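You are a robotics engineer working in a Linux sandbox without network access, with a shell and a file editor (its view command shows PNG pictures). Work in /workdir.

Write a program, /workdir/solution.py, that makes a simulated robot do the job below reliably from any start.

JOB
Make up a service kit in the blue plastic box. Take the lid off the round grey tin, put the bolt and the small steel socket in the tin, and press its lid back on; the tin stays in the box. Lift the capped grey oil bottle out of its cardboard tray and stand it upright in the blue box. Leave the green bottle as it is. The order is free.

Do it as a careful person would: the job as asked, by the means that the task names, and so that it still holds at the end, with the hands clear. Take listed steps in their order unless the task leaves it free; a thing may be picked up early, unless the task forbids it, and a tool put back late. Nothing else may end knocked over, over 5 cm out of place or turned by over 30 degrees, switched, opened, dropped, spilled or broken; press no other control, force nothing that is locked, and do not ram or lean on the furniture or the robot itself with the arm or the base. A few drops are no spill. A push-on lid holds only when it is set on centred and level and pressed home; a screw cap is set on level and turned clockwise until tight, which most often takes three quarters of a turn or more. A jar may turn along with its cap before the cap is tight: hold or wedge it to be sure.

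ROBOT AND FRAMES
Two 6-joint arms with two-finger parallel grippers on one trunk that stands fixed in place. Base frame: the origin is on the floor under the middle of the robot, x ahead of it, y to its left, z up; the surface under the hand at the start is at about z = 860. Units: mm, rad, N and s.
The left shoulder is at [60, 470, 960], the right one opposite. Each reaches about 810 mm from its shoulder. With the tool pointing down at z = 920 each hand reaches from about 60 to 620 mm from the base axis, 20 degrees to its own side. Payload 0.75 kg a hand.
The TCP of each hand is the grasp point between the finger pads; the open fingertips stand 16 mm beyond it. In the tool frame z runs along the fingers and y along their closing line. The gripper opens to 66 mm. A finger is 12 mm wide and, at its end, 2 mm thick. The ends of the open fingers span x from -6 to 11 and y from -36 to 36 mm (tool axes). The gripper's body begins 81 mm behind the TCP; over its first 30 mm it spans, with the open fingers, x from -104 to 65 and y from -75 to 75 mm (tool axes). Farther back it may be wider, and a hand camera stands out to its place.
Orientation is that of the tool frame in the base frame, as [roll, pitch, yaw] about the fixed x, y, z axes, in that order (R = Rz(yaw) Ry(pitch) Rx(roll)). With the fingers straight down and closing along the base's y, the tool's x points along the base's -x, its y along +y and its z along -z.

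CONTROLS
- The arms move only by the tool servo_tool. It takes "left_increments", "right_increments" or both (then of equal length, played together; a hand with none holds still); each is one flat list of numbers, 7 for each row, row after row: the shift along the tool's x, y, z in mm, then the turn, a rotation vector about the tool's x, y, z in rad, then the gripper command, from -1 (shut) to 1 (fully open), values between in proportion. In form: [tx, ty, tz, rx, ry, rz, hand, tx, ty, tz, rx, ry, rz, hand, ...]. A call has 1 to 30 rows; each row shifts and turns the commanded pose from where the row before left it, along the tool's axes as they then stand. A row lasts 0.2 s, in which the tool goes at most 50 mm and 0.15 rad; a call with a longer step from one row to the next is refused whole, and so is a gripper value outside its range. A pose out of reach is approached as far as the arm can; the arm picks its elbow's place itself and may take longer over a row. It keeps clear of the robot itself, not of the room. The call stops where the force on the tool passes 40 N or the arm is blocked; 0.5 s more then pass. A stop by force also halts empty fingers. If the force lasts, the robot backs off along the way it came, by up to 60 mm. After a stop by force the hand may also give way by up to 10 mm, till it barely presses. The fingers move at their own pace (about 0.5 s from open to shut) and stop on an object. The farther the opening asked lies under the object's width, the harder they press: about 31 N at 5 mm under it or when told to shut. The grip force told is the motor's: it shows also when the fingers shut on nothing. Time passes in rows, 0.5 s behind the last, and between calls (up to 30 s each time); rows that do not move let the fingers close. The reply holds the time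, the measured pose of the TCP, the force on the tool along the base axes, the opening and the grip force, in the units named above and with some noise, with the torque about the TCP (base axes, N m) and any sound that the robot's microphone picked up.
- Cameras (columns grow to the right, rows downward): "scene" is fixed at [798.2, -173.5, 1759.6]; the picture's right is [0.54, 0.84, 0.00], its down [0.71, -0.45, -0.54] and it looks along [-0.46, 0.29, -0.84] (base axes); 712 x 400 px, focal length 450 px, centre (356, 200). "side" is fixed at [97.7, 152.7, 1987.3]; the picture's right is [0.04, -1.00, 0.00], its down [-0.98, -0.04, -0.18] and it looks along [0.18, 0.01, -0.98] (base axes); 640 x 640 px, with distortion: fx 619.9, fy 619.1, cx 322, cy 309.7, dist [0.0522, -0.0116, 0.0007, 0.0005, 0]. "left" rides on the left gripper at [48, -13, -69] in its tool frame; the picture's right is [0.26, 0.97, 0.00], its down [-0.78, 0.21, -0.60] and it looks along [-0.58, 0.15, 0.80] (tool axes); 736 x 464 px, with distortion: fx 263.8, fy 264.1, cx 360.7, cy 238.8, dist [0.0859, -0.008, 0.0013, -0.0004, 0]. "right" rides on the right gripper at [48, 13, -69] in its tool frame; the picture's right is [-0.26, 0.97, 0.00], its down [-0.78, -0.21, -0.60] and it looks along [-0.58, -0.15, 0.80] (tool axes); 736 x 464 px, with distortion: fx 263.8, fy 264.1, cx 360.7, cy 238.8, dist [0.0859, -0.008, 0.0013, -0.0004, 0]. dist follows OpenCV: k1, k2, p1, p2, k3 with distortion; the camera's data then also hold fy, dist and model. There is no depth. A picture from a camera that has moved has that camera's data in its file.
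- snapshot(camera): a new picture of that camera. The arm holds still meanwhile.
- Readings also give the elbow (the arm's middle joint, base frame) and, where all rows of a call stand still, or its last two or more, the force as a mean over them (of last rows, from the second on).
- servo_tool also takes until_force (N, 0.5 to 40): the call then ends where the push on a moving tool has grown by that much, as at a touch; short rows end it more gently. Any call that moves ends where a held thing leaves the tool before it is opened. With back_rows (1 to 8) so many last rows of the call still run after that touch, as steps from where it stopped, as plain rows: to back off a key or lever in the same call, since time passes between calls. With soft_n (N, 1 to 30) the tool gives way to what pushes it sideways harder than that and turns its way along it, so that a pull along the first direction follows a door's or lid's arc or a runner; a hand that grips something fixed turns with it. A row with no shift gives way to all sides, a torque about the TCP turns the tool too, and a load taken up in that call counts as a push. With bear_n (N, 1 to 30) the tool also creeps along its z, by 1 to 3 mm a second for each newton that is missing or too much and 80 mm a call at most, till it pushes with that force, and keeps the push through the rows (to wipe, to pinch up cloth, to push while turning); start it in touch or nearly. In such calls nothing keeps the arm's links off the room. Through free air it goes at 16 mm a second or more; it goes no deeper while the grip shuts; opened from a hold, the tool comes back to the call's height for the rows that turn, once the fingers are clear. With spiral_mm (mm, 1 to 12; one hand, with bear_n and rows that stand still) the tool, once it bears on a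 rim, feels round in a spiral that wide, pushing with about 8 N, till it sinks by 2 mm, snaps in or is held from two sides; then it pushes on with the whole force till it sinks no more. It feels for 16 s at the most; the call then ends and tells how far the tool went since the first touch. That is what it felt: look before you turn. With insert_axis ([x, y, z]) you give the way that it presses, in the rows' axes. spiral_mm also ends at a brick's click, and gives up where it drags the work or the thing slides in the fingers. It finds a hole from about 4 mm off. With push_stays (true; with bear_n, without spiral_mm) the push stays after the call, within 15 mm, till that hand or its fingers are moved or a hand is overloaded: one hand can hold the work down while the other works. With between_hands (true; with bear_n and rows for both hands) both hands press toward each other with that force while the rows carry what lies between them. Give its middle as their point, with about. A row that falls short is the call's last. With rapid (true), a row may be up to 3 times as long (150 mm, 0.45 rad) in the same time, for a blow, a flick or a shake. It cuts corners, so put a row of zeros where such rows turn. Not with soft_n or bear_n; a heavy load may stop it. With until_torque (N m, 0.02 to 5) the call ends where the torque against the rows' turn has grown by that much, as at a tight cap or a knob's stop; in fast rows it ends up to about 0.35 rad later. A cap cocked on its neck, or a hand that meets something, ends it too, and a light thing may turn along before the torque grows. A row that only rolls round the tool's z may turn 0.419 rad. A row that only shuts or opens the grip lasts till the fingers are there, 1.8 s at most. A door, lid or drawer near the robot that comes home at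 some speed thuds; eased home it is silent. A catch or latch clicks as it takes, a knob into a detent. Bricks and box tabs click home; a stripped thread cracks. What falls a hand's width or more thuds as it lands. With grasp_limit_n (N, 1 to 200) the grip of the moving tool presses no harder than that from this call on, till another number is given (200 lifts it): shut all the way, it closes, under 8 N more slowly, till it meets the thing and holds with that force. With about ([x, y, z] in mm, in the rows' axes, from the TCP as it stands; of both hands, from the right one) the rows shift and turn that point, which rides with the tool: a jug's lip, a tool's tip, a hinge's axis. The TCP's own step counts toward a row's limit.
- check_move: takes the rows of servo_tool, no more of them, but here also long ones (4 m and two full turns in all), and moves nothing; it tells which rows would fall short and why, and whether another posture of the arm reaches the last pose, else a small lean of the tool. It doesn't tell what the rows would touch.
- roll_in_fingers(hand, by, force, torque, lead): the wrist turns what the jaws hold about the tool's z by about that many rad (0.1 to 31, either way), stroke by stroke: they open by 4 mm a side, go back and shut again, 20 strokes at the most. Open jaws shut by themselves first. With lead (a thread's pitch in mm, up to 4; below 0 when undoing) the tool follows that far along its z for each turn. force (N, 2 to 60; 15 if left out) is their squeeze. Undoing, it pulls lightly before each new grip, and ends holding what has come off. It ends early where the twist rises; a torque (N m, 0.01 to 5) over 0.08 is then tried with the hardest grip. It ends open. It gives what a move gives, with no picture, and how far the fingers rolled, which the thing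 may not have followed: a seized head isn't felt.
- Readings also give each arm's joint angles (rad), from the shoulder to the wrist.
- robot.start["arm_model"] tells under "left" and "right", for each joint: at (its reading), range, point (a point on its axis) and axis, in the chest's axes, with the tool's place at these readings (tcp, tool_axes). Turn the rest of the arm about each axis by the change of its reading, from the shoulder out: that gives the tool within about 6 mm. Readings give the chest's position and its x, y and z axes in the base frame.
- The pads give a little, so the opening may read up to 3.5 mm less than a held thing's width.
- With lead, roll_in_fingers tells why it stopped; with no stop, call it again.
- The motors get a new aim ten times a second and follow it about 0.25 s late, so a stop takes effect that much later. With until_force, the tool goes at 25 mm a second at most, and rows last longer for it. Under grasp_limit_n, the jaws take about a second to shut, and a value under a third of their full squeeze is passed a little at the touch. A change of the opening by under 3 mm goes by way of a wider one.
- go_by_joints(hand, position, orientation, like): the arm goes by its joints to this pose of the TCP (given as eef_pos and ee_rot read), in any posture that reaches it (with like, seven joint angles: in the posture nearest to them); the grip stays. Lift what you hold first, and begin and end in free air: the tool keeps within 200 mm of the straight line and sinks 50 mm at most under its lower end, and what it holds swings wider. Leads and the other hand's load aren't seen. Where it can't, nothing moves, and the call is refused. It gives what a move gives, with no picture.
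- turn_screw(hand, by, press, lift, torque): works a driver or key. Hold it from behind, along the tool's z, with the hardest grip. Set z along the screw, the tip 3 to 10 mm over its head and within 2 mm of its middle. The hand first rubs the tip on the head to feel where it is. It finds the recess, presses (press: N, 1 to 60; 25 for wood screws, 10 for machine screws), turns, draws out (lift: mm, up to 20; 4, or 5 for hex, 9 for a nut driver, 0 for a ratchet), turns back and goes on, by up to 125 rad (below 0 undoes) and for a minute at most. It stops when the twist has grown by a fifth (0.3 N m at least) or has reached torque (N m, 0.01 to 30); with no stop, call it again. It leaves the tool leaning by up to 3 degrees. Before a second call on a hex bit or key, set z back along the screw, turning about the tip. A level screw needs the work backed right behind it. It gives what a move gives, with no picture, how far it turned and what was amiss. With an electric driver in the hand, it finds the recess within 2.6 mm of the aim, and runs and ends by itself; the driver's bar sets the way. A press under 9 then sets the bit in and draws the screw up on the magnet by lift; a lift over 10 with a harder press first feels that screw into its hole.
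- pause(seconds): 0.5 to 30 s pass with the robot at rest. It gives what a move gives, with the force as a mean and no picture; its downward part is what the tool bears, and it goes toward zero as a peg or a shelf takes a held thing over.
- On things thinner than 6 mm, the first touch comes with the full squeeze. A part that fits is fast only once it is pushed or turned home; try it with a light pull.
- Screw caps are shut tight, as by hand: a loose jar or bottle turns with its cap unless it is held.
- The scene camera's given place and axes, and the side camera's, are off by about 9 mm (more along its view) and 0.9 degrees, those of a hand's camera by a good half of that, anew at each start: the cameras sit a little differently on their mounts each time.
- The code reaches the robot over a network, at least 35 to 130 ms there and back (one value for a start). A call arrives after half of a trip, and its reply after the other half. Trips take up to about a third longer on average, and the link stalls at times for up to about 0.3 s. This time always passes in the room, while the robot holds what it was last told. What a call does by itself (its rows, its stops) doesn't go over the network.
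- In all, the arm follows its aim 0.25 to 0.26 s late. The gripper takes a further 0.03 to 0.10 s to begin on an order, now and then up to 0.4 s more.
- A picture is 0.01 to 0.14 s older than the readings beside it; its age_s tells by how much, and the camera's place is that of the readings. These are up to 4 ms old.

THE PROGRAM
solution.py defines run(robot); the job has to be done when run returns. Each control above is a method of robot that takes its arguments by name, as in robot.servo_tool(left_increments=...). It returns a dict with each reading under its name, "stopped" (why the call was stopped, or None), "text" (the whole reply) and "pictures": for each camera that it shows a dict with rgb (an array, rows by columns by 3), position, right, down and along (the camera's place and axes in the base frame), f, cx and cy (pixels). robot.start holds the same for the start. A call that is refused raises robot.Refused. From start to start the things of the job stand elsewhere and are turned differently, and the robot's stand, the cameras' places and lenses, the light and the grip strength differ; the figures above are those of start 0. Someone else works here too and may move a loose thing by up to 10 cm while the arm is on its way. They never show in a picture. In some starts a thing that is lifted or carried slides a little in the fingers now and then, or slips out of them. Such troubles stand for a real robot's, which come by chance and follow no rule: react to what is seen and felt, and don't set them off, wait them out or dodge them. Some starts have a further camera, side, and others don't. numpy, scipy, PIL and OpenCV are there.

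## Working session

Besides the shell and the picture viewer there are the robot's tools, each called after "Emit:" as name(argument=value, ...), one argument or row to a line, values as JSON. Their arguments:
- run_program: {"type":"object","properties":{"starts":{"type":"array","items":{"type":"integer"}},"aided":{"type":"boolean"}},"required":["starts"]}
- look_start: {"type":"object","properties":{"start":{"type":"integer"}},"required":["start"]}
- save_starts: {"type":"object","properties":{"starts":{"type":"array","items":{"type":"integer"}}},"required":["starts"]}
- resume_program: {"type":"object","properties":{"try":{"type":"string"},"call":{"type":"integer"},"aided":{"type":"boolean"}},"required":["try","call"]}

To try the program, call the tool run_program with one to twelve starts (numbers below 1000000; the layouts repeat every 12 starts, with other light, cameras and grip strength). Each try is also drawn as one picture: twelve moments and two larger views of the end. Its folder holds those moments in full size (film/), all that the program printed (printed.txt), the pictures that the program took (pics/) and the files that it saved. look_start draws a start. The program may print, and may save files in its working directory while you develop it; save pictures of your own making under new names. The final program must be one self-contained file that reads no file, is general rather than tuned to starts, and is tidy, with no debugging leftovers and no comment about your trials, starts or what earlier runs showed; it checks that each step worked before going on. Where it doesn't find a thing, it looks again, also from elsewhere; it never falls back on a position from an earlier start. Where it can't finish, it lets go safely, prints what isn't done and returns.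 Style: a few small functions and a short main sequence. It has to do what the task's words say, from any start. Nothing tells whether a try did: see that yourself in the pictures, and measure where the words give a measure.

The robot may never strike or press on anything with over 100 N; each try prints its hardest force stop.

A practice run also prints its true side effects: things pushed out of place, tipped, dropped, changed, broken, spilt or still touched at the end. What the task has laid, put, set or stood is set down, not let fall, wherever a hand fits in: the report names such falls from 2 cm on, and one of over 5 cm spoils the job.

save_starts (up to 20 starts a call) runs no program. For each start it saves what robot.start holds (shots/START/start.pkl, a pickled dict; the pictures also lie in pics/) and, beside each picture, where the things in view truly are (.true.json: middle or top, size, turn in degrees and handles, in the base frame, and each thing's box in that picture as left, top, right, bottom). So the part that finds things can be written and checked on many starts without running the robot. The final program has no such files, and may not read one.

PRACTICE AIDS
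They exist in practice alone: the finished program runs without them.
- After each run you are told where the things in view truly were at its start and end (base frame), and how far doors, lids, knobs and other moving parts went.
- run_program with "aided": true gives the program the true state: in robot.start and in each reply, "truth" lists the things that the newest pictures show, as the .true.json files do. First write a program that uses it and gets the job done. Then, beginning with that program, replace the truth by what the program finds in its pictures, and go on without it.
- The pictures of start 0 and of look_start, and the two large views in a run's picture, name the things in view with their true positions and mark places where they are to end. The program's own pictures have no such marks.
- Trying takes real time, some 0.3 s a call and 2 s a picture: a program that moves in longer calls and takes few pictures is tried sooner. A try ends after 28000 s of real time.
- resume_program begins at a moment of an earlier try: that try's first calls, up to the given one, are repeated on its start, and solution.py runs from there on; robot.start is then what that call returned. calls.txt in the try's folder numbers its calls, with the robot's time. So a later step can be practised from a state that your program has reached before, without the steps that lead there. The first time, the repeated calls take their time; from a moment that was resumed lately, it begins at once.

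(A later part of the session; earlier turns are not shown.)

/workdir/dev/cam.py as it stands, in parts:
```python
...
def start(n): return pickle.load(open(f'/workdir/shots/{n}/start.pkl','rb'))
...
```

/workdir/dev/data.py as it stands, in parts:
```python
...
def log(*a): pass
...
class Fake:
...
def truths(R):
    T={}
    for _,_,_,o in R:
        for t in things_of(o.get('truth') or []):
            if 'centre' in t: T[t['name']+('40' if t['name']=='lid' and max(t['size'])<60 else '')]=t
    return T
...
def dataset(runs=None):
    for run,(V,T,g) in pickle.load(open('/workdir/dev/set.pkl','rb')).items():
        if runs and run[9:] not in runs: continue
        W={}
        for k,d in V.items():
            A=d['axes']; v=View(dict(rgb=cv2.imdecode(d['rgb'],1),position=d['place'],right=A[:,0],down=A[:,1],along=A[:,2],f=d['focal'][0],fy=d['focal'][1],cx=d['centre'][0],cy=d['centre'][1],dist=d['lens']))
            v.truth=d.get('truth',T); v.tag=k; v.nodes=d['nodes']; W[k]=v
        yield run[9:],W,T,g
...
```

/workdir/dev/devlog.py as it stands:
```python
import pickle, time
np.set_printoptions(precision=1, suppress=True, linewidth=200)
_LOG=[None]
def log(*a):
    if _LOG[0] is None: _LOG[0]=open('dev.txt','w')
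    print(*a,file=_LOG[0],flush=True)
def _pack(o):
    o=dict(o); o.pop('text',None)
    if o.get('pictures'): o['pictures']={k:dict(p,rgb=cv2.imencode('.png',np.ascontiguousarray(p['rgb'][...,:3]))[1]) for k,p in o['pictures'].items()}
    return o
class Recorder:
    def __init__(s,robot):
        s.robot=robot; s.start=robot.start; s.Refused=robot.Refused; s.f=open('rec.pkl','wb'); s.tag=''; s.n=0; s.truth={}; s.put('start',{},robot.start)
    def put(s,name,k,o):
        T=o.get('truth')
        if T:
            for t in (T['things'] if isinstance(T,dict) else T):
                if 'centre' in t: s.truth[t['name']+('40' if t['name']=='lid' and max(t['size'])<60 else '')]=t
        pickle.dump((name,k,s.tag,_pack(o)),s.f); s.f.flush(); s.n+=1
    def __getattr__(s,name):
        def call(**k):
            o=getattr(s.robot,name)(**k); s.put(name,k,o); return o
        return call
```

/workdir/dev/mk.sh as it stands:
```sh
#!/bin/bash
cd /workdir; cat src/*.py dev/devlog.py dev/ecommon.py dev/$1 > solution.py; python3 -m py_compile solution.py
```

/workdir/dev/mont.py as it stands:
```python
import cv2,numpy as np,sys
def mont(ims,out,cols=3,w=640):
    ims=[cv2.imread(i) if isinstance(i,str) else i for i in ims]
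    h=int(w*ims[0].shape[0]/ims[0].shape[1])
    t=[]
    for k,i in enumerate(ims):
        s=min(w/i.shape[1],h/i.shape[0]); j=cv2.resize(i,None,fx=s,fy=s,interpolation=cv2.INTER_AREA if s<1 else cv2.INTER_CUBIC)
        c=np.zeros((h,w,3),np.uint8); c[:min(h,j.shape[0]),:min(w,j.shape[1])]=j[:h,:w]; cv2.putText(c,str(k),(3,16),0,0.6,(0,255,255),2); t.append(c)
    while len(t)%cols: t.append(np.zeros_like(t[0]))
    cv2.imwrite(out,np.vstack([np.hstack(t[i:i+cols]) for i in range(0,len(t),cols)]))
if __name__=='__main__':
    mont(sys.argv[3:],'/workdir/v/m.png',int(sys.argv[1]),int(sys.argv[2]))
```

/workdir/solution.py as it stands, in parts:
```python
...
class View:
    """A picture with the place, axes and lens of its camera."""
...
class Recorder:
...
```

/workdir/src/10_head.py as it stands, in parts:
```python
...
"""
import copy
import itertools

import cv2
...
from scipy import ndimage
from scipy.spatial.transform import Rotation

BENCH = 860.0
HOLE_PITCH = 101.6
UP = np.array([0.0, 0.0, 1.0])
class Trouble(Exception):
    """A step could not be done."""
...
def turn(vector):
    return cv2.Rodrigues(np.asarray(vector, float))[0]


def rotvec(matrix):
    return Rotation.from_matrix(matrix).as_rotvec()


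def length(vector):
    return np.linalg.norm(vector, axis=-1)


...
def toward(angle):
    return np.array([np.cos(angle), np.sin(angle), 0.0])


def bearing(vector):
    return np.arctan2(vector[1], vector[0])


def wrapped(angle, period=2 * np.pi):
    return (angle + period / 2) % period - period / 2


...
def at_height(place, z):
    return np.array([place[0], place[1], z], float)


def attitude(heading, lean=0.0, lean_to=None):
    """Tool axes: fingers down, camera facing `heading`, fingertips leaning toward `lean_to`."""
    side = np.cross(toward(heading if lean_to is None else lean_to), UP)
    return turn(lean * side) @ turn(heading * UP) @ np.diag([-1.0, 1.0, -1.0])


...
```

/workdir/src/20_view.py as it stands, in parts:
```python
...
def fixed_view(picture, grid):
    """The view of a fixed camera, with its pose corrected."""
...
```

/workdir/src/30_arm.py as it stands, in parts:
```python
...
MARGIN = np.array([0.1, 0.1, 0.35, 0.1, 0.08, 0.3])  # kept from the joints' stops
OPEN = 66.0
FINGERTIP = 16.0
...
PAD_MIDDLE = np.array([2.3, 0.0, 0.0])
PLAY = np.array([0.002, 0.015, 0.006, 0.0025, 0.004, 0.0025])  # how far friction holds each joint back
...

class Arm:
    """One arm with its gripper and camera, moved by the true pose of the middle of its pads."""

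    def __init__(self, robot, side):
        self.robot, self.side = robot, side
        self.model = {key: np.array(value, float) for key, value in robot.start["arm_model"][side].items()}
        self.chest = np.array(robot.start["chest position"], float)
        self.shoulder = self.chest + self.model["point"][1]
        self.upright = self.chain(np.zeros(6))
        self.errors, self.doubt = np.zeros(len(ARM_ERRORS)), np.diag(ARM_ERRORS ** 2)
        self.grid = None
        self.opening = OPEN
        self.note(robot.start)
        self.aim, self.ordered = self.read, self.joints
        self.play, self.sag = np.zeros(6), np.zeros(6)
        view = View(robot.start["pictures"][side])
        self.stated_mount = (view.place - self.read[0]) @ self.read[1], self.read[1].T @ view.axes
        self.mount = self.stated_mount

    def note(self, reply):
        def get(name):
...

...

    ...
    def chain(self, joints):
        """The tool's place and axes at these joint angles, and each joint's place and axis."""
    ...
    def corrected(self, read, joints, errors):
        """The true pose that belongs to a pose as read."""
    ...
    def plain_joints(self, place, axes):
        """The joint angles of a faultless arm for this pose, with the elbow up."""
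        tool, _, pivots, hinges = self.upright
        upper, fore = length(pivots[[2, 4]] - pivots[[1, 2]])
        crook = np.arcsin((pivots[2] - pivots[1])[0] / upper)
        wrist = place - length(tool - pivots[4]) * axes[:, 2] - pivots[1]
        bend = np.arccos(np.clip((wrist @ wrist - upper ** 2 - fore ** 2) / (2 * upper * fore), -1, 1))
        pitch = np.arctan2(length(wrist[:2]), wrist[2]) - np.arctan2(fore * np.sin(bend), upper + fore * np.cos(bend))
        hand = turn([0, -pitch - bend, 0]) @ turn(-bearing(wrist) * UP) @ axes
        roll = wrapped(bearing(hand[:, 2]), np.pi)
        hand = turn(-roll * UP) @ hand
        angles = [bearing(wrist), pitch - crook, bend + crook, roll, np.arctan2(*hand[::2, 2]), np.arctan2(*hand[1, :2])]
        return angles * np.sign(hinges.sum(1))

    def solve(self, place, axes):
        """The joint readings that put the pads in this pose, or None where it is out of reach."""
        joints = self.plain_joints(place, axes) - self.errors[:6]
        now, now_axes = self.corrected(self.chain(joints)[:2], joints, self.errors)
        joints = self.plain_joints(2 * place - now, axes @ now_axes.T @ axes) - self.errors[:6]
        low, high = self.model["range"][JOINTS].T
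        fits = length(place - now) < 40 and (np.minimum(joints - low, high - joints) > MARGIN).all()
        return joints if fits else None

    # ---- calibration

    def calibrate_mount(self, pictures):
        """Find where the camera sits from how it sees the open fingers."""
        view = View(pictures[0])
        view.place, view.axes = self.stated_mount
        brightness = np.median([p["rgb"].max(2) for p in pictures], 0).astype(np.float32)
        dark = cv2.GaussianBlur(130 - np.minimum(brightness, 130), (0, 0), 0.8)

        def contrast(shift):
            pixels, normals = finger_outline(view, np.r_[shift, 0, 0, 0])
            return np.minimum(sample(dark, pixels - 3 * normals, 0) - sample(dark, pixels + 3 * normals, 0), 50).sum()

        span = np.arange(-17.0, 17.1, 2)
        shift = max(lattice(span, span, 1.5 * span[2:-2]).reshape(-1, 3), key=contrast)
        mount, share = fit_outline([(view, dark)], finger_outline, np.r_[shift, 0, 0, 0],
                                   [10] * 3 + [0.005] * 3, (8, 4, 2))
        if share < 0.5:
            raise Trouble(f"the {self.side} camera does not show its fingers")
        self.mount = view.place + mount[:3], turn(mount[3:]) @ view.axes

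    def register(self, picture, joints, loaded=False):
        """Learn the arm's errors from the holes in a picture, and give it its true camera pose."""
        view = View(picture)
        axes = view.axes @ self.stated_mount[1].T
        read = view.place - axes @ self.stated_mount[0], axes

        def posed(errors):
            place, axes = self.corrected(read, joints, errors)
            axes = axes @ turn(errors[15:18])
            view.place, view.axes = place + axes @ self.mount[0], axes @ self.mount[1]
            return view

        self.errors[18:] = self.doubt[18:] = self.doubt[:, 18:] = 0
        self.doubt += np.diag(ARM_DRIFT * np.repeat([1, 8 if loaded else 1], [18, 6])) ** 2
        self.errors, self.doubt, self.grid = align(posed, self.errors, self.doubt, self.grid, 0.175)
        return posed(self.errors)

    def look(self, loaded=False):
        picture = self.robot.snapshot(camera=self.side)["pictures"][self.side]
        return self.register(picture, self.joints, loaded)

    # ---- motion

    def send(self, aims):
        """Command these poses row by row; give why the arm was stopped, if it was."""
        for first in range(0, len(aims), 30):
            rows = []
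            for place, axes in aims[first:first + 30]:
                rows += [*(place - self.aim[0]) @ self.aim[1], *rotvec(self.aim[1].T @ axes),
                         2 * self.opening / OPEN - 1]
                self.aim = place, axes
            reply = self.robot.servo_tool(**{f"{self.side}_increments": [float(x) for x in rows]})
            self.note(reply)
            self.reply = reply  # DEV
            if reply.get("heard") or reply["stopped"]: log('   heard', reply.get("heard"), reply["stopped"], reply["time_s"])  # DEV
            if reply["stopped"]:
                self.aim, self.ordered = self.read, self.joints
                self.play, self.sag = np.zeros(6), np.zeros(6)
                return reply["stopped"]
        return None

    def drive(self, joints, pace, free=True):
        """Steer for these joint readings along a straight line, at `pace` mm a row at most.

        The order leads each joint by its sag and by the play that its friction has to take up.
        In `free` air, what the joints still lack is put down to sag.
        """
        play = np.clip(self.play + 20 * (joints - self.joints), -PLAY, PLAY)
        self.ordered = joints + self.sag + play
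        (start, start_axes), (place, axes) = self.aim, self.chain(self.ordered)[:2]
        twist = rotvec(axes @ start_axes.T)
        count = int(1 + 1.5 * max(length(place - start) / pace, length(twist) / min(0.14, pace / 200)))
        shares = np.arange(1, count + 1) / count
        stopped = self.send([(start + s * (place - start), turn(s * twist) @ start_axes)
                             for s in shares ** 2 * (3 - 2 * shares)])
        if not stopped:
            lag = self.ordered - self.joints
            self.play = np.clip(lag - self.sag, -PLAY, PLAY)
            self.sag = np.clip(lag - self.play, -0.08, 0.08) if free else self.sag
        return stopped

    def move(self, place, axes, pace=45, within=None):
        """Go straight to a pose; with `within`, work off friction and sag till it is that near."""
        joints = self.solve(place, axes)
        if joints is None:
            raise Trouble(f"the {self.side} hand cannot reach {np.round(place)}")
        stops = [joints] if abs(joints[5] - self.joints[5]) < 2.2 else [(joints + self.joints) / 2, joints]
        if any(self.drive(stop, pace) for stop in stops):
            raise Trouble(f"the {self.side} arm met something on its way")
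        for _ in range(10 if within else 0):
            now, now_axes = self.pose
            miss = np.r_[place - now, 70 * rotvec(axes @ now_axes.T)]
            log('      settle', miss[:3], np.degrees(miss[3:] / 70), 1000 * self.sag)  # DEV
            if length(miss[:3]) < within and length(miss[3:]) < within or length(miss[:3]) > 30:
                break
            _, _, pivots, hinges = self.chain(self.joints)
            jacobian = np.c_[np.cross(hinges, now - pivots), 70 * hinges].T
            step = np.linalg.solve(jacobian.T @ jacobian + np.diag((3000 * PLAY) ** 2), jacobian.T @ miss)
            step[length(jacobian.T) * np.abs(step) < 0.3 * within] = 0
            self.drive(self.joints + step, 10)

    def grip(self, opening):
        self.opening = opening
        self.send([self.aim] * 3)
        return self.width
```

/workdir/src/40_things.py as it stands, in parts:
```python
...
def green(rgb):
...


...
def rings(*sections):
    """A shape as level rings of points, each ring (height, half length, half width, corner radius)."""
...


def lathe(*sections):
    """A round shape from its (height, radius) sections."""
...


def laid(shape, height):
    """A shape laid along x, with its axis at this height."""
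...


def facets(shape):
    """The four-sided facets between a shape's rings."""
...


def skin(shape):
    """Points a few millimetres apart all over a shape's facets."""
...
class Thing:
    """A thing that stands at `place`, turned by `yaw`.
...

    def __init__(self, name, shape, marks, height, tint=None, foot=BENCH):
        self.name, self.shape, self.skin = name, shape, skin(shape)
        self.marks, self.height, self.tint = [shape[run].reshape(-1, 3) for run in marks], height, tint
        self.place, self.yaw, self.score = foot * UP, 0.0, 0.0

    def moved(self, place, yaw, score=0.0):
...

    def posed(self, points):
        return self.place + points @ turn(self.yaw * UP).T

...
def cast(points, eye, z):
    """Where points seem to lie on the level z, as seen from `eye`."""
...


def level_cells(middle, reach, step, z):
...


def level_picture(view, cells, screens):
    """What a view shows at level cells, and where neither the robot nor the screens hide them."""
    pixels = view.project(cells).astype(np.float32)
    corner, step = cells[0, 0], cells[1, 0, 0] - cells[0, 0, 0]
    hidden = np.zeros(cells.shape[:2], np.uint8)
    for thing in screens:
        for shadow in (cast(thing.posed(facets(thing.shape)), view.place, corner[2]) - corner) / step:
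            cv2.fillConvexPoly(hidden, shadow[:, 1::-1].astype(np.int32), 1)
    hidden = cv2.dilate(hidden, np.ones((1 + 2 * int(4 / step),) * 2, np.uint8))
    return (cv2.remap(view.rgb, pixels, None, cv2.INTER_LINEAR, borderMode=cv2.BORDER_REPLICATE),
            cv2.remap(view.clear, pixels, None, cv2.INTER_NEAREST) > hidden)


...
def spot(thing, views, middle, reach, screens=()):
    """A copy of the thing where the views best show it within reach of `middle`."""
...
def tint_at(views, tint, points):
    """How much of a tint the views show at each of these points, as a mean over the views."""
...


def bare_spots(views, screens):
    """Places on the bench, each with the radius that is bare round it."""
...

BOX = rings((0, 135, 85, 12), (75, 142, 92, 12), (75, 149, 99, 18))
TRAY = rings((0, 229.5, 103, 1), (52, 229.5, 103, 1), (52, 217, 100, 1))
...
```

```bash
cd /workdir; python - <<'E'
s=open('src/30_arm.py').read()
s=s.replace('''        fits = length(place - now) < 40 and (np.minimum(joints - low, high - joints) > MARGIN).all()
        return joints if fits else None
''','''        return joints if (np.minimum(joints - low, high - joints) > MARGIN).all() else None
''')
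s=s.replace("roll = wrapped(bearing(hand[:, 2]), np.pi)\n","roll = wrapped(bearing(hand[:, 2]), np.pi) * min(1, 10 * length(hand[:2, 2]))\n")
s=s.replace("        self.opening = OPEN\n","        self.opening, self.load = OPEN, None\n")
s=s.replace('''    def look(self, loaded=False):
        picture = self.robot.snapshot(camera=self.side)["pictures"][self.side]
        return self.register(picture, self.joints, loaded)
''','''    def look(self):
        return self.register(self.robot.snapshot(camera=self.side)["pictures"][self.side])
''')
s=s.replace("def register(self, picture, joints, loaded=False):","def register(self, picture):")
s=s.replace("self.corrected(read, joints, errors)\n            axes","self.corrected(read, self.joints, errors)\n            axes")
s=s.replace("8 if loaded else 1","8 if self.load else 1")
s=s.replace('''    def calibrate_mount(self, pictures):
        """Find where the camera sits from how it sees the open fingers."""
        view = View(pictures[0])''','''    def calibrate_mount(self, picture):
        """Find where the camera sits from how it sees the open fingers."""
        view = View(picture)''')
s=s.replace('''        brightness = np.median([p["rgb"].max(2) for p in pictures], 0).astype(np.float32)
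        dark = cv2.GaussianBlur(130 - np.minimum(brightness, 130), (0, 0), 0.8)''','''        dark = cv2.GaussianBlur(130 - np.minimum(view.rgb.max(2), 130).astype(np.float32), (0, 0), 0.8)''')
s=s[:s.index('    # ---- motion')]+'''    # ---- motion

    def line(self, start, goal, pace):
        """Joint readings, row by row, along the straight line between two poses; None where out of reach."""
        shift, twist = goal[0] - start[0], rotvec(goal[1] @ start[1].T)
        return [self.solve(start[0] + share * shift, turn(share * twist) @ start[1])
                for share in eased(max(length(shift), 320 * length(twist)) / pace)]

    def send(self, aims):
        """Command these poses row by row, with the fingers at `opening`."""
        for first in range(0, len(aims), 30):
            rows = []
            for place, axes in aims[first:first + 30]:
                rows += [*(place - self.aim[0]) @ self.aim[1], *rotvec(self.aim[1].T @ axes),
                         2 * self.opening / OPEN - 1]
                self.aim = place, axes
            reply = self.robot.servo_tool(**{f"{self.side}_increments": [float(x) for x in rows]})
            self.note(reply)
            if reply.get("heard") or reply["stopped"]: log('   heard', reply.get("heard"), reply["stopped"], reply["time_s"])  # DEV
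            if reply["stopped"]:
                self.aim, self.play, self.sag = self.read, np.zeros(6), np.zeros(6)
                raise Trouble(f"the {self.side} arm was stopped: {reply['stopped']}")

    def drive(self, way, free=True):
        """Steer through these joint readings, one to a row.

        The order leads each joint by its sag and by the play that its friction has to take up.
        In `free` air, what the joints still lack at the end is put down to sag.
        """
        if any(joints is None for joints in way):
            raise Trouble(f"the way is out of the {self.side} hand's reach")
        orders, play = [], self.play
        for before, joints in zip([self.joints, *way], way):
            play = np.clip(play + 20 * (joints - before), -PLAY, PLAY)
            orders.append(joints + self.sag + play)
        self.send([self.chain(order)[:2] for order in orders + orders[-1:]])
        lag = orders[-1] - self.joints
        self.play = np.clip(lag - self.sag, -PLAY, PLAY)
        self.sag = np.clip(lag - self.play, -0.08, 0.08) if free else self.sag

    def move(self, place, axes, pace=20, free=True):
        self.drive(self.line(self.pose, (place, axes), pace), free)

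    def settle(self, place, axes, within=1.0):
        """Work off friction and sag till the hand is `within` so many mm of a pose in free air."""
        for _ in range(10):
            now, now_axes = self.pose
            miss = np.r_[place - now, 70 * rotvec(axes @ now_axes.T)]
            log('      settle', miss[:3], np.degrees(miss[3:] / 70), 1000 * self.sag)  # DEV
            if length(miss[:3]) > 30:
                raise Trouble(f"the {self.side} hand did not get to where it was sent")
            if length(miss.reshape(2, 3)).max() < within:
                break
            _, _, pivots, hinges = self.chain(self.joints)
            jacobian = np.c_[np.cross(hinges, now - pivots), 70 * hinges].T
            step = np.linalg.solve(jacobian.T @ jacobian + np.diag((3000 * PLAY) ** 2), jacobian.T @ miss)
            step[length(jacobian.T) * np.abs(step) < 0.3 * within] = 0
            self.drive(arc(self.joints, self.joints + step, 15))

    def grip(self, opening):
        self.opening = opening
        self.send([self.aim] * 4)
'''
s=s.replace("        self.aim, self.ordered = self.read, self.joints\n        self.play, self.sag = np.zeros(6), np.zeros(6)\n        view","        self.aim, self.play, self.sag = self.read, np.zeros(6), np.zeros(6)\n        view")
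s=s.replace('''class Arm:''','''def eased(span):
    """Shares of a way, row by row, that begin and end gently; `span` is its length in rows at full pace."""
    shares = np.linspace(0, 1, 2 + int(1.5 * span))[1:]
    return shares ** 2 * (3 - 2 * shares)


def arc(start, goal, pace):
    """Joint readings, row by row, evenly from one set to another; no row goes over `pace` mm."""
    span = np.abs(goal - start) @ [700, 700, 500, 320, 320, 320] / pace
    return list(start + np.outer(eased(span), goal - start))


class Arm:''')
open('src/30_arm.py','w').write(s)

s=open('src/40_things.py').read()
s=s.replace('''        for shadow in (cast(thing.posed(facets(thing.shape)), view.place, corner[2]) - corner) / step:
''','''        walls = thing.posed(facets(thing.shape))
        for shadow in (cast(walls[walls[..., 2].max(1) > corner[2]], view.place, corner[2]) - corner) / step:
''')
s=s[:s.index('BOX = rings')]
s=s.replace('''    def __init__(self, name, shape, marks, height, tint=None, foot=BENCH):
        self.name, self.shape, self.skin = name, shape, skin(shape)
''','''    def __init__(self, name, shape, marks, height, tint, enough, hold=None, foot=BENCH):
        self.name, self.shape, self.skin, self.enough, self.hold = name, shape, skin(shape), enough, hold
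''')
s=s.replace('''    def posed(self, points):''','''    def covers(self, points, margin=0.0):
        """Whether points lie over the rectangle round the thing."""
        local = (points - self.place) @ turn(self.yaw * UP)
        return (np.abs(local) < self.shape.max((0, 1)) + margin)[..., :2].all(-1)

    def posed(self, points):''')
s+='''# Where the fingers take a thing: a point of it, how far the tips go beyond that point,
# the thing's width there, and how far the hand may lean.
Hold = collections.namedtuple("Hold", "point depth width leans")

BOX = rings((0, 135, 85, 12), (75, 142, 92, 12), (75, 149, 99, 18))
TRAY = rings((0, 229.5, 103, 1), (52, 229.5, 103, 1), (52, 217, 100, 1))
BOTTLE = lathe((0, 60), (147, 60), (170, 46), (192, 17), (204, 20), (226, 20), (226, 1))  # in any turn
TIN = lathe((0, 43), (70, 43))
LID = lathe((0, 45.5), (16, 45.5), (26, 6), (35, 6), (37, 10.5), (40, 11), (44, 8), (44, 1))
BOLT = laid(lathe((-29, 1), (-29, 9.2), (-22.5, 9.2), (-22.5, 4.8), (29, 4.8)), 7.5)
SOCKET = lathe((0, 9), (28, 9), (28, 1))
FLOOR = 4.0  # of the box, over the bench
SEAT = 56.0  # of the lid's edge, over the foot of the tin


def make_things():
    by_cap = Hold(216 * UP, 16, 40, np.arange(0.8, 1.65, 0.1))
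    leans = np.arange(0, 0.65, 0.1)
    return [Thing("box", BOX, [slice(0, 3)], 75, blue, 0.08),
            Thing("tray", TRAY, [slice(2, 3)], 52, brown, 0.08),
            Thing("oil bottle", BOTTLE, [slice(4, 6)], 220, red, 0.15, by_cap, BENCH + 3),
            Thing("green bottle", BOTTLE, [slice(4, 6)], 220, red, 0.15, None, BENCH + 3),
            Thing("tin", TIN, [slice(1, 2)], 70, None, 0.3, None, BENCH + FLOOR),
            Thing("lid", LID, [slice(4, 7)], 40, brown, 0.2, Hold(39.5 * UP, 10, 21, leans[:5]), BENCH + FLOOR + SEAT),
            Thing("bolt", BOLT, [slice(1, 3), slice(3, 5)], 7.5, None, 0.27, Hold(np.array([-3, 0, 6.5]), 5, 10, leans)),
            Thing("socket", SOCKET, [slice(0, 2)], 28, None, 0.4, Hold(20 * UP, 6, 18, leans))]
'''
open('src/40_things.py','w').write(s)
s=open('src/10_head.py').read()
s=s.replace("import copy\nimport itertools\n","import collections\nimport copy\nimport itertools\n").replace("from scipy.spatial.transform","from scipy.spatial import cKDTree\nfrom scipy.spatial.transform")
open('src/10_head.py','w').write(s)
E
cat > src/50_plan.py <<'E'


# ---------------------------------------------------------------- planning

HEADROOM = BENCH + 90  # the hands travel above this level
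# A thing in the hand: its foot and its skin in the tool frame, and the tool's axes when it stood.
Load = collections.namedtuple("Load", "thing foot skin axes")


class Site:
    """The robot, and what it knows of the things on the bench."""

    def __init__(self, robot):
        self.robot, self.arms, self.views = robot, [Arm(robot, "right"), Arm(robot, "left")], []
        self.things = make_things()
        self.box, self.tray, self.oil, self.green, self.tin, self.lid, self.bolt, self.socket = self.things

    def known(self, but=None):
        held = [arm.load.thing for arm in self.arms if arm.load]
        return [thing for thing in self.things if thing.score and thing is not but and thing not in held]


def hand_balls(opening):
    """Balls (x, y, z, radius) that cover the gripper in its tool frame; the fingertips come first."""
    fingers = [(x * (4 + 0.145 * up), y * (opening / 2 + 1 + 0.215 * up), FINGERTIP - up, 1.2 + 0.215 * up)
               for up in (1.5, 6, 12, 19, 27, 36, 46, 58) for x in (-1, 1) for y in (-1, 1)]
    rails = [(-10, y, -105, 28) for y in range(-50, 51, 25)]
    cameras = [(52, 0, -84, 24), (30, 0, -110, 26), (-80, 0, -118, 36)]
    return np.array(fingers + rails + cameras + [(0, 0, -z, 43) for z in (135, 170, 205)])


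def judge(site, arm, opening, load=None, but=None):
    """A function that tells how awkward an arm's posture is; infinite if it touches a thing or is None."""
    obstacles = cKDTree(np.vstack([np.zeros(3)] + [thing.posed(thing.skin) for thing in site.known(but)]))
    balls = np.vstack([hand_balls(opening), np.pad(load.skin if load else np.zeros((0, 3)), [(0, 0), (0, 1)])])
    radii = np.r_[balls[:, 3], np.full(16, 40)]

    def strain(joints):
        if joints is None:
            return np.inf
        place, axes, pivots, _ = arm.chain(joints + arm.errors[:6])
        links = np.linspace(pivots[[1, 2]], pivots[[2, 4]], 8).reshape(-1, 3)
        middles = np.vstack([place + (balls[:, :3] + PAD_MIDDLE) @ axes.T, links]) + arm.errors[6:9]
        gap = (obstacles.query(middles, distance_upper_bound=75)[0] - radii).min()
        if gap < 4:
            return np.inf
        return (2 * max(1 - gap / 25, 0) ** 2 + 3 * max(0.95 - joints[2], 0) + 2 * max(0.2 - abs(joints[4]), 0)
                + 0.3 * abs(joints[3]) + 0.1 * abs(joints[5]))

    return strain


def cheapest(choices, what):
    """The choice of least cost among (cost, choice) pairs."""
    cost, choice = min(choices, key=lambda pair: pair[0], default=(np.inf, None))
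    if np.isinf(cost):
        raise Trouble(f"there is no {what}")
    log('   chose', what, round(cost, 2))  # DEV
    return choice


def lowest(arm, axes):
    """How far the hand and its load reach below the pads."""
    points = np.vstack([hand_balls(arm.opening)[:4, :3], arm.load.skin if arm.load else np.zeros(3)])
    return -(points @ axes[2]).min()


def travel(site, arm, place, axes):
    """Go up, over and down to a pose, clear of all things."""
    strain, pace = judge(site, arm, arm.opening, arm.load), 25 if arm.load else 42
    near = length((place - arm.pose[0])[:2]) < 40

    def rises(end):
        least = 0 if near else max(HEADROOM + lowest(arm, end[1]) - end[0][2], 0)
        for rise in least + np.array([0, 25, 50, 80, 120, 170]):
            way = arm.line(end, (end[0] + rise * UP, end[1]), pace / 2)
            cost = max(map(strain, way[len(way) // 3:]))
            if cost < np.inf:
                yield rise / 300, way

    routes = []
    for (up_cost, up), (down_cost, down) in itertools.product(rises(arm.pose), rises((place, axes))):
        costs = [strain(joints) for joints in arc(up[-1], down[-1], 50)]
        legs = [up, arc(up[-1], down[-1], pace), down[-2::-1] + [arm.solve(place, axes)]]
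        routes.append((up_cost + down_cost + max(costs) + np.mean(costs), legs))
    for leg in cheapest(routes, f"free way for the {arm.side} hand"):
        if len(leg) > 1:
            arm.drive(leg)


def grasp_place(thing, axes):
    """Where the pads go to take a thing with these tool axes, the fingertips just clear of the ground."""
    place = thing.posed(thing.hold.point) + (thing.hold.depth - FINGERTIP) * axes[:, 2]
    tips = place[2] + hand_balls(thing.hold.width)[:4, :3] @ axes[2]
    return place + max(thing.place[2] + 3 - tips.min(), 0) * UP


def as_load(thing, place, axes):
    """A thing as it sits in a hand that has shut on it in this pose."""
    off_centre = (thing.posed(thing.hold.point) - place) @ axes * [0, 1, 0]
    return Load(thing, (thing.place - place) @ axes - off_centre,
                (thing.posed(thing.skin[::5]) - place) @ axes - off_centre, axes)


def standing_poses(site, arm, load, foot, but=None):
    """(cost, pose) pairs in which a hand would stand its load at `foot`."""
    strain = judge(site, arm, load.thing.hold.width + 24, None, load.thing)
    rise = max(HEADROOM - foot[2], 25) * UP
    ahead = load.axes @ [-1, 0, 1]
    for swing in bearing(foot - arm.shoulder) - bearing(ahead) + 0.35 * np.arange(-4, 5):
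        axes = turn(swing * UP) @ load.axes
        place = foot - axes @ load.foot
        yield max(strain(arm.solve(place, axes)), strain(arm.solve(place + rise, axes))), (place, axes)


def grasps(site, arm, thing, goal=None):
    """(cost, (arm, tool axes)) pairs for taking a thing, and for standing it at `goal` if there is one."""
    strain = judge(site, arm, thing.hold.width + 24, None, thing)
    outward = bearing(thing.place - arm.shoulder)
    lying = np.ptp(thing.shape[..., 0]) > np.ptp(thing.shape[..., 1]) + 5
    headings = thing.yaw + np.array([0, np.pi]) if lying else outward + 0.3 * np.arange(-5, 6)
    rise = max(HEADROOM - thing.place[2], 25) * UP
    for lean in thing.hold.leans:
        later = None if goal is not None else 0
        for heading in headings:
            axes = attitude(heading, lean, outward if lying else None)
            place = grasp_place(thing, axes)
            cost = max(strain(arm.solve(spot, axes)) for spot in (place, place - 35 * axes[:, 2], place + rise))
            if cost < np.inf and abs(axes[2, 1]) < 0.21:
                if later is None:
                    later = min(cost for cost, _ in standing_poses(site, arm, as_load(thing, place, axes), goal))
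                yield cost + later + lean + 3 * abs(axes[2, 1]), (arm, axes)


def viewpoint(site, arm, target, back, wish=None):
    """A pose from which a hand's camera looks down on a target, with tool axes like `wish`."""
    strain, outward = judge(site, arm, OPEN, arm.load), bearing(target - arm.shoulder)
    wish = attitude(outward) if wish is None else wish
    options = [wish] + [attitude(outward + swing, lean) for swing in (0, -0.7, 0.7) for lean in np.arange(0, 1.25, 0.15)]
    poses = [(target - reach * axes[:, 2] - 0.15 * reach * toward(bearing(axes @ [-1, 0, 1])), axes)
             for axes in options for reach in (back, 1.4 * back)]
    return cheapest([(strain(arm.solve(*pose)) + length(rotvec(pose[1] @ wish.T)) + length(pose[0] - target) / 100, pose)
                     for pose in poses], "place to look from")
E
cat > src/60_work.py <<'E'


# ---------------------------------------------------------------- looking

# Poses for looking the bench over with the left hand, as x, y, z, heading and lean; the last is its rest.
ROUND = [(300, 110, 1120, -1.3, 0), (230, 200, 1120, -0.6, -0.1), (280, 330, 1130, 0.1, 0), (220, 420, 1135, -0.9, 0.1)]


def go_to(site, arm, stop):
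    x, y, z, heading, lean = stop * np.array([1, *[np.sign(arm.shoulder[1]), 1] * 2])
    travel(site, arm, np.array([x, y, z]), attitude(heading, lean))


def rest(site, arm):
    go_to(site, arm, ROUND[-1])


def survey(site):
    """Take pictures of the whole bench with every camera."""
    site.views = []
    for arm in site.arms:
        for stop in ROUND:
            go_to(site, arm, stop)
            site.views.append(arm.look())
    for camera in sorted({"scene", "side"} & set(site.robot.start["pictures"])):
        site.views.append(fixed_view(site.robot.snapshot(camera=camera)["pictures"][camera], site.arms[0].grid))


def see(site, thing, views, middle, reach):
    """Note where the views show a thing within reach of `middle`; tell whether they do."""
    found = spot(thing, views, middle, reach, site.known(thing))
    log('   see', thing.name, len(views), found.place, np.degrees(found.yaw).round(), round(found.score, 2), miss_of(site, found))  # DEV
    if found.score < thing.enough:
        return False
    thing.place, thing.yaw, thing.score = found.place, found.yaw, found.score
    return True


def find_things(site):
    views = site.views
    see(site, site.box, views, (430, 0), (200, 400))
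    see(site, site.tray, views, (430, 200), (130, 400))
    for bottle in (site.oil, site.green):
        see(site, bottle, views, site.tray.place[:2], (200, 330))
    greens = [tint_at(views, green, bottle.posed(lathe((150, 20), (165, 20)))).mean() for bottle in (site.oil, site.green)]
    if greens[0] > greens[1]:
        site.oil.place, site.green.place = site.green.place, site.oil.place
    see(site, site.lid, views, site.box.place[:2], 120)
    site.tin.place, site.tin.score = site.lid.place - SEAT * UP, 1
    for part in (site.bolt, site.socket):
        see(site, part, views, (370, 0), (190, 350))


# ---------------------------------------------------------------- handling

def pick(site, arm, thing, axes):
    """Close in on a thing, looking at it on the way, and lift it."""
    log('PICK', thing.name, arm.side, np.degrees([bearing(axes @ [-1, 0, 1]), np.arccos(-axes[2, 2])]))  # DEV
    for other in site.arms:
        if other is not arm:
            rest(site, other)
    steep = axes[2, 2] < -0.8
    arm.opening = OPEN
    travel(site, arm, *viewpoint(site, arm, thing.posed(thing.hold.point), 110, axes if steep else None))
    for close in (False, True):
        before = thing.moved(thing.place, thing.yaw)
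        view = arm.look()
        if (steep or not close) and not see(site, thing, [view], thing.place, 30 if close else 110):
            raise Trouble(f"the {thing.name} is not where it was")
        if length(thing.posed(thing.skin) - before.posed(thing.skin)).max() > 12:
            raise Trouble(f"the {thing.name} has moved")
        if not close:
            arm.opening = thing.hold.width + 24
            travel(site, arm, grasp_place(thing, axes) - 40 * axes[:, 2], axes)
            arm.settle(grasp_place(thing, axes) - 40 * axes[:, 2], axes, 3)
    place = grasp_place(thing, axes)
    arm.move(place - 6 * axes[:, 2], axes, 12)
    arm.settle(place - 6 * axes[:, 2], axes, 1.5)
    arm.move(place, axes, 4)
    arm.settle(place, axes, 1.5)
    load = as_load(thing, *arm.pose)
    arm.grip(0)
    log('   gripped', arm.width, arm.pose[0] - place)  # DEV
    if not -4.5 < arm.width - thing.hold.width < 3:
        arm.grip(thing.hold.width + 24)
        arm.move(place - 50 * axes[:, 2], axes)
        raise Trouble(f"the fingers missed the {thing.name}")
    arm.load = load
    arm.move(place + 30 * UP, axes, 6)
    log('   lifted', arm.width, arm.pose[0] - place); tr(site, arm)  # DEV


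def release(arm, wider):
    """Open the fingers so much wider than the load, and draw them back."""
    arm.grip(arm.load.thing.hold.width + wider)
    arm.load = None
    place, axes = arm.pose
    arm.move(place - 45 * axes[:, 2], axes, 10)


def put(site, arm, foot, over=15, push=5):
    """Stand the load at `foot`, pushing so many mm on; give how far above that the hand stayed."""
    thing = arm.load.thing
    place, axes = cheapest(standing_poses(site, arm, arm.load, foot), f"way to set the {thing.name} down")
    log('PUT', thing.name, foot, place)  # DEV
    travel(site, arm, place + (over + 12) * UP, axes)
    arm.look()
    arm.move(place + over * UP, axes, 6)
    arm.settle(place + over * UP, axes)
    tr(site, arm)  # DEV
    arm.move(place - push * UP, axes, 4, free=False)
    short = arm.pose[0][2] - place[2]
    log('   down', arm.pose[0] - place, np.degrees(rotvec(arm.pose[1] @ axes.T)), arm.force); tr(site, arm)  # DEV
    arm.move(*arm.pose, free=False)
    thing.place, thing.yaw = foot, thing.yaw + rotvec(axes @ arm.load.axes.T)[2]
    release(arm, 24)
    tr(site, arm)  # DEV
    return short


def bare_place(site, room, arms):
    """A place on the bench with so much bare room round it, within easy reach of these arms."""
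    places, rooms = bare_spots(site.views, site.known())
    reach = np.max([length(places - arm.shoulder) for arm in arms], 0)
    costs = np.maximum(reach, 400) - 4 * np.minimum(rooms, room + 30)
    costs[(rooms < room) | (reach < 300) | site.box.covers(places) | site.tray.covers(places)] = np.inf
    return cheapest(zip(costs, places), "bare place on the bench")


def take(site, thing, arms, goal=None):
    """Lift a thing with one of these arms, which can stand it at `goal`; the other may have to pass it on."""
    def choices(arms, goal):
        return [choice for arm in arms for choice in grasps(site, arm, thing, goal) if choice[0] < np.inf]

    if not choices(arms, goal):
        between = bare_place(site, thing.shape[..., 0].max() + 8, site.arms)
        arm, axes = cheapest(choices(site.arms, between), f"way to take the {thing.name}")
        pick(site, arm, thing, axes)
        put(site, arm, between)
    arm, axes = cheapest(choices(arms, goal), f"way to take the {thing.name}")
    pick(site, arm, thing, axes)
    return arm


# ---------------------------------------------------------------- the job

def tin_arm(site):
    return min(site.arms, key=lambda arm: length(arm.shoulder - site.tin.place))


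def look_at_tin(site, arm):
    travel(site, arm, *viewpoint(site, arm, site.tin.place + 70 * UP, 70))
    view = arm.look()
    see(site, site.tin, [view], site.tin.place, 30)
    return view


def open_tin(site):
    aside = bare_place(site, 55, [tin_arm(site)])
    arm = take(site, site.lid, [tin_arm(site)], aside)
    put(site, arm, aside)
    look_at_tin(site, arm)


def fill_tin(site, part):
    arm = take(site, part, [tin_arm(site)])
    strain, outward = judge(site, arm, arm.opening), bearing(site.tin.place - arm.shoulder)
    rim = site.tin.place + 70 * UP
    axes = cheapest([(max(strain(arm.solve(rim + rise * UP, axes)) for rise in (30, 60)) + 2 * lean, axes)
                     for lean in np.arange(0, 0.5, 0.05) for axes in [attitude(outward, lean)]], "way into the tin")
    travel(site, arm, rim - 55 * axes[:, 2], axes)
    arm.look()
    arm.settle(rim - 55 * axes[:, 2], axes, 1.5)
    arm.move(rim + 28 * axes[:, 2], axes, 8, free=False)
    log('   in tin', arm.pose[0] - rim - 28 * axes[:, 2], arm.width); tr(site, arm)  # DEV
    release(arm, 8)
    part.score = 0
    look_at_tin(site, arm)
    tr(site, arm)  # DEV


def close_tin(site):
    seat = site.tin.place + SEAT * UP
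    arm = take(site, site.lid, [tin_arm(site)], seat)
    put(site, arm, seat, 22, 18)
    look_at_tin(site, arm)


def room_in_box(site):
    """The place on the floor of the box that lies farthest from its walls and from the tin."""
    cells = level_cells((0, 0), (130, 80), 2, FLOOR).reshape(-1, 3)
    from_walls = np.min([132, 82] - np.abs(cells[:, :2]), 1)
    from_tin = length((site.box.posed(cells) - site.tin.place)[:, :2]) - 46
    return site.box.posed(cells[(np.minimum(from_walls, from_tin) - 0.2 * np.abs(cells[:, 1])).argmax()])


def move_bottle(site):
    goal = room_in_box(site)
    arm = take(site, site.oil, site.arms, goal)
    put(site, arm, goal, 20, 8)
    travel(site, arm, *viewpoint(site, arm, site.oil.place + 216 * UP, 110))
    see(site, site.oil, [arm.look()], goal, 40)


def run(robot):
    robot = Recorder(robot)  # DEV
    site = Site(robot)
    for arm in site.arms:
        arm.grid = site.arms[0].grid
        arm.calibrate_mount(robot.start["pictures"][arm.side])
        arm.register(robot.start["pictures"][arm.side])
    survey(site)
    find_things(site)
    for step in (open_tin, lambda s: fill_tin(s, s.bolt), lambda s: fill_tin(s, s.socket), close_tin, move_bottle):
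        for _ in range(3):
            try:
                step(site)
                break
            except Trouble as trouble:
                print(trouble)
                log('TROUBLE', trouble)  # DEV
                if any(arm.load for arm in site.arms):
                    return
    for arm in site.arms:
        rest(site, arm)
E
cat > dev/ecommon.py <<'E'
TRUE_NAMES={'box':'parts box','tray':'spare cardboard tray','oil bottle':'slideway oil bottle','green bottle':'coolant bottle','tin':'bolt tin','lid':'lid','bolt':'bolt','socket':'socket'}
def frame_off(site):
    T=site.robot.truth
    if 'spare cardboard tray' not in T: return None
    if not hasattr(site,'off'):
        site.off=np.r_[wrapped(site.arms[0].grid-(np.array(T['spare cardboard tray']['centre'][:2])-[430,340])-[42.2,-9.7],HOLE_PITCH),0]
    return site.off
def miss_of(site,f):
    off=frame_off(site); T=site.robot.truth
    if off is None or TRUE_NAMES[f.name] not in T: return ''
    return 'err %s'%(f.place-off-T[TRUE_NAMES[f.name]]['centre'])[:2]
def tr(site,arm):
    off=frame_off(site)
    if off is None: return
    old=dict(site.robot.truth); site.robot.snapshot(camera=arm.side); T=site.robot.truth; seen=getattr(site,'seen',{}); out=[]
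    for n in ('tin','lid','bolt','socket','oil bottle','green bottle','box'):
        t=T.get(TRUE_NAMES[n])
        if t and seen.get(n)!=(t['centre'],t['tilt']):
            out.append('%s %s t%s y%s'%(n,np.array(t['centre'])+off,t['tilt'],t['yaw'])); seen[n]=(t['centre'],t['tilt'])
    site.seen=seen
    log('      TRUTH hand',arm.pose[0],*out)
E
echo "" > dev/none.py; sed -i 's/for _,_,_,o in R:/for _,_,_,o in R:/' dev/data.py; bash dev/mk.sh none.py; wc solution.py
```

```text
 1095  6481 51547 solution.py
```

```bash
cd /workdir/dev; cat > dry.py <<'E'
from data import *
import time,traceback
VERB='-v' in sys.argv
def log(*a):
    if VERB and 'settle' not in str(a[0]) or str(a[0])[:4] in ('PICK','TROU'): print(' ',*a)
def tr(*a): pass
def miss_of(*a): return ''
NAMES={'box':'parts box','tray':'spare cardboard tray','oil bottle':'slideway oil bottle','green bottle':'coolant bottle','tin':'bolt tin','lid':'lid','bolt':'bolt','socket':'socket'}
class Dry:
    def __init__(s,start):
        s.start=start; s.a={k:Arm(Fake(start),k) for k in ('left','right')}; s.n=0; s.rows=0
    def servo_tool(s,**k):
        (key,rows),=k.items(); side=key.split('_')[0]; a=s.a[side]; p,A=a.read; rows=np.reshape(rows,(-1,7)); s.n+=1; s.rows+=len(rows)
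        assert length(rows[:,:3]).max()<50 and length(rows[:,3:6]).max()<0.15,(length(rows[:,:3]).max(),length(rows[:,3:6]).max())
        for r in rows: p=p+A@r[:3]; A=A@turn(r[3:6])
        a.read=p,A; q=a.plain_joints(p,A); q=a.plain_joints(2*p-a.chain(q)[0],A)
        w=max(33*(rows[-1,6]+1),s.width)
        return {side+'_eef_pos':p,side+'_ee_rot':Rotation.from_matrix(A).as_euler('xyz'),side+'_wrist_force':np.zeros(3),side+'_width':w,side+'_joint angles':np.insert(q,2,0),'stopped':None}
Recorder=lambda r:r
Arm.calibrate_mount=lambda *a:None
Arm.register=lambda *a:None
Arm.look=lambda *a:None
def survey(site):
    for arm in site.arms:
        for stop in ROUND: go_to(site,arm,stop)
    site.views=[v for k,v in V.items() if k[1:] in('s1','s2','s3','park') or k=='scene']
def see(site,thing,views,mid,reach):
    if thing.hold: site.robot.width=thing.hold.width-1
    return True
def find_things(site):
    for t in site.things:
        tt=T[NAMES[t.name]]; t.place=at_height(tt['centre'],t.place[2]); t.yaw=np.radians(tt['yaw']+90*(t.name=='tray')); t.score=1
for r,V,T,g in dataset([a for a in sys.argv[1:] if a[0]!='-']):
    print('==',r,int(r)%12); t=time.time()
    S=pickle.load(open(f'/workdir/shots/{int(r)%12}/start.pkl','rb')); R=Dry(S); R.width=0
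    try: run(R)
    except Exception: traceback.print_exc()
    print('  ',R.n,'calls',R.rows,'rows %.0fs'%(time.time()-t))
E
python dry.py -v 12
```

```text
== 12 0
   0 calls 0 rows 0sTraceback (most recent call last):
  File "/workdir/dev/dry.py", line 36, in <module>
    try: run(R)
         ~~~^^^
  File "/workdir/src/60_work.py", line 206, in run
    robot = Recorder(robot)  # DEV
            ^^^^^^^^
NameError: name 'Recorder' is not defined
```

```bash
cd /workdir/dev; sed -i "1s/.*/exec(open('\/workdir\/dev\/data.py').read())/" dry.py; python dry.py -v 12 2>&1 | tail -70
```

```text
  PICK lid right [41.1  5.7]
     chose free way for the left hand 0.17
     chose place to look from 1.14
     chose free way for the right hand 0.13
     chose free way for the right hand 0.0
     gripped 20.0 [ 0.6 -0.2  9.6]
     lifted 20.0 [ 0.3  1.  24. ]
     chose way to set the lid down 0.0
  PUT lid [ 310. -330.  860.] [ 309.8 -330.2  915. ]
     chose free way for the right hand 0.54
     down [ -2.3  -0.2 -10.9] [-0.4  0.9  0.2] [0. 0. 0.]
     chose place to look from 0.74
     chose free way for the right hand 0.08
     chose way to take the bolt 0.16
  PICK bolt right [-31.   0.]
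     chose free way for the left hand 0.17
     chose place to look from 1.28
     chose free way for the right hand 0.26
     chose free way for the right hand 0.33
     gripped 9.0 [1.5 1.8 8.7]
     lifted 9.0 [ 0.4  1.7 38.7]
     chose way into the tin 0.1
     chose free way for the right hand 0.45
     in tin [-1.6 -0.7 -9.6] 9.0
     chose place to look from 0.74
     chose free way for the right hand 0.04
     chose way to take the socket 0.6
  PICK socket right [71.8 34.4]
     chose free way for the left hand 0.17
     chose place to look from 1.2
     chose free way for the right hand 0.05
     chose free way for the right hand 0.15
     gripped 17.0 [ -1.6  -1.9 -11.3]
     lifted 17.0 [ 1.3  1.  41.4]
     chose way into the tin 0.1
     chose free way for the right hand 0.21
     in tin [-2.3  0.  -9.6] 17.0
     chose place to look from 0.74
     chose free way for the right hand 0.04
     chose way to take the lid 0.11
  PICK lid right [29.3  5.7]
     chose free way for the left hand 0.17
     chose place to look from 1.13
     chose free way for the right hand 0.05
     chose free way for the right hand 0.0
     gripped 20.0 [-2.2 -1.  -5.7]
     lifted 20.0 [ 1.4  0.6 35.9]
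     chose way to set the lid down 0.09
  PUT lid [ 450. -130.  920.] [ 447.8 -132.   959.7]
     chose free way for the right hand 0.25
     down [ -0.4  -1.1 -27.5] [-0.5  0.8 -0.3] [0. 0. 0.]
     chose place to look from 0.74
     chose free way for the right hand 0.13
     chose way to take the oil bottle 1.0
  PICK oil bottle left [-32.1  57.3]
     chose free way for the right hand 0.13
     chose place to look from 1.46
     chose free way for the left hand 0.13
     chose free way for the left hand 0.08
     gripped 39.0 [ 2.3 -2.4 -3.4]
     lifted 39.0 [-1.2  1.5 38.9]
     chose way to set the oil bottle down 0.0
  PUT oil bottle [450. -10. 864.] [ 452.   -12.5 1076.6]
     chose free way for the left hand 0.45
     down [-0.2  2.6 -0.8] [-0.6 -0.5  0.2] [0. 0. 0.]
     chose place to look from 1.97
     chose free way for the left hand 0.02
     chose free way for the right hand 0.17
     chose free way for the left hand 0.13
   305 calls 2075 rows 14s
```

```bash
cd /workdir/dev; sed -i 's/^Recorder=lambda r:r/Recorder=lambda r:r; PLAY=PLAY*0.02/' dry.py; python dry.py 2>&1 | tail -130
```

```text
== 12 0
  PICK lid right [41.1  5.7]
  PICK bolt right [-31.   0.]
  PICK socket right [71.8 34.4]
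  PICK lid right [29.3  5.7]
  PICK oil bottle left [-32.1  57.3]
   105 calls 1465 rows 14s
== 13 1
  PICK lid right [41.1  5.7]
  PICK bolt right [-28.3  11.5]
  PICK socket left [0.1 5.7]
  PICK socket right [65.9  0. ]
  PICK lid right [29.2  5.7]
  PICK oil bottle left [-34.2  57.3]
   127 calls 1863 rows 16s
== 14 2
  PICK lid right [36.6  0. ]
  PICK bolt right [136.   0.]
  PICK socket right [51.9 22.9]
  PICK lid right [18.4  0. ]
  PICK oil bottle left [-30.2  63. ]
   105 calls 1444 rows 14s
== 15 3
  PICK lid right [36.6  0. ]
  PICK bolt right [80.   5.7]
  PICK socket right [73.2 34.4]
  PICK lid right [18.4  0. ]
  PICK oil bottle left [-35.1  63. ]
   106 calls 1430 rows 13s
== 16 4
  PICK lid right [41.1  5.7]
  PICK bolt right [95.3  5.7]
  PICK socket right [73.2 34.4]
  PICK lid right [24.8  5.7]
  PICK oil bottle left [-37.6  57.3]
   102 calls 1426 rows 13s
== 17 5
  PICK lid right [37.1  0. ]
  PICK bolt right [136.9   5.7]
  PICK socket left [41.3 34.4]
  PICK socket right [12.9  0. ]
  PICK lid right [26.5  0. ]
  PICK oil bottle left [-34.1  63. ]
   136 calls 1907 rows 16s
== 6 6
  PICK lid right [39.7  0. ]
  PICK bolt right [60.  0.]
  PICK socket right [32.1 17.2]
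  PICK lid right [29.3  0. ]
  PICK oil bottle left [-28.8  57.3]
   102 calls 1379 rows 12s
== 19 7
  PICK lid right [46.9 22.9]
  PICK bolt right [96.  11.5]
  PICK socket right [70.7 34.4]
  PICK lid right [23.4 22.9]
  PICK oil bottle left [-29.5  91.7]
   108 calls 1548 rows 13s
== 20 8
  PICK lid right [41.1  5.7]
  PICK bolt right [101.   0.]
  PICK socket right [71.8 34.4]
  PICK lid right [24.8  5.7]
  PICK oil bottle left [-28.6  57.3]
   107 calls 1514 rows 15s
== 9 9
  PICK lid right [41.1  5.7]
  PICK bolt right [59.  0.]
  PICK socket right [44.1  0. ]
  PICK lid right [29.3  5.7]
  PICK oil bottle left [-29.8  51.6]
there is no free way for the left hand
  TROUBLE there is no free way for the left hand
   87 calls 1183 rows 14s
== 10 10
  PICK lid right [37.7 11.5]
  PICK bolt right [-38.   0.]
  PICK socket right [3.1 5.7]
  PICK lid right [18.5 11.5]
  PICK oil bottle left [-32.1  63. ]
   103 calls 1469 rows 16s
== 23 11
  PICK lid right [41.1  5.7]
  PICK bolt right [104.   0.]
  PICK socket right [66.5  5.7]
  PICK lid right [24.8  5.7]
  PICK oil bottle left [-34.9  57.3]
   103 calls 1407 rows 11s
```

```bash
cd /workdir; python - <<'E'
s=open('src/50_plan.py').read()
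s=s.replace('''    obstacles = cKDTree(np.vstack([np.zeros(3)] + [thing.posed(thing.skin) for thing in site.known(but)]))
''','''    points = np.vstack([np.zeros(3)] + [thing.posed(thing.skin) for thing in site.known(but)])
    if load:  # the place that it came from is free
        points = points[length((points - load.thing.place)[:, :2]) > load.thing.radius + 8]
    obstacles = cKDTree(points)
''')
open('src/50_plan.py','w').write(s)
s=open('src/40_things.py').read()
s=s.replace("        self.place, self.yaw, self.score = foot * UP, 0.0, 0.0\n","        self.radius = length(shape[..., :2]).max()\n        self.place, self.yaw, self.score = foot * UP, 0.0, 0.0\n")
open('src/40_things.py','w').write(s)
s=open('src/60_work.py').read()
s=s.replace("thing.shape[..., 0].max() + 8","thing.radius + 8")
open('src/60_work.py','w').write(s)
E
cd dev; python dry.py 9 2>&1 | tail; bash mk.sh none.py
```

```text
== 9 9
  PICK lid right [41.1  5.7]
  PICK bolt right [59.  0.]
  PICK socket right [44.1  0. ]
  PICK lid right [29.3  5.7]
  PICK oil bottle left [-29.8  51.6]
   100 calls 1364 rows 17s
```

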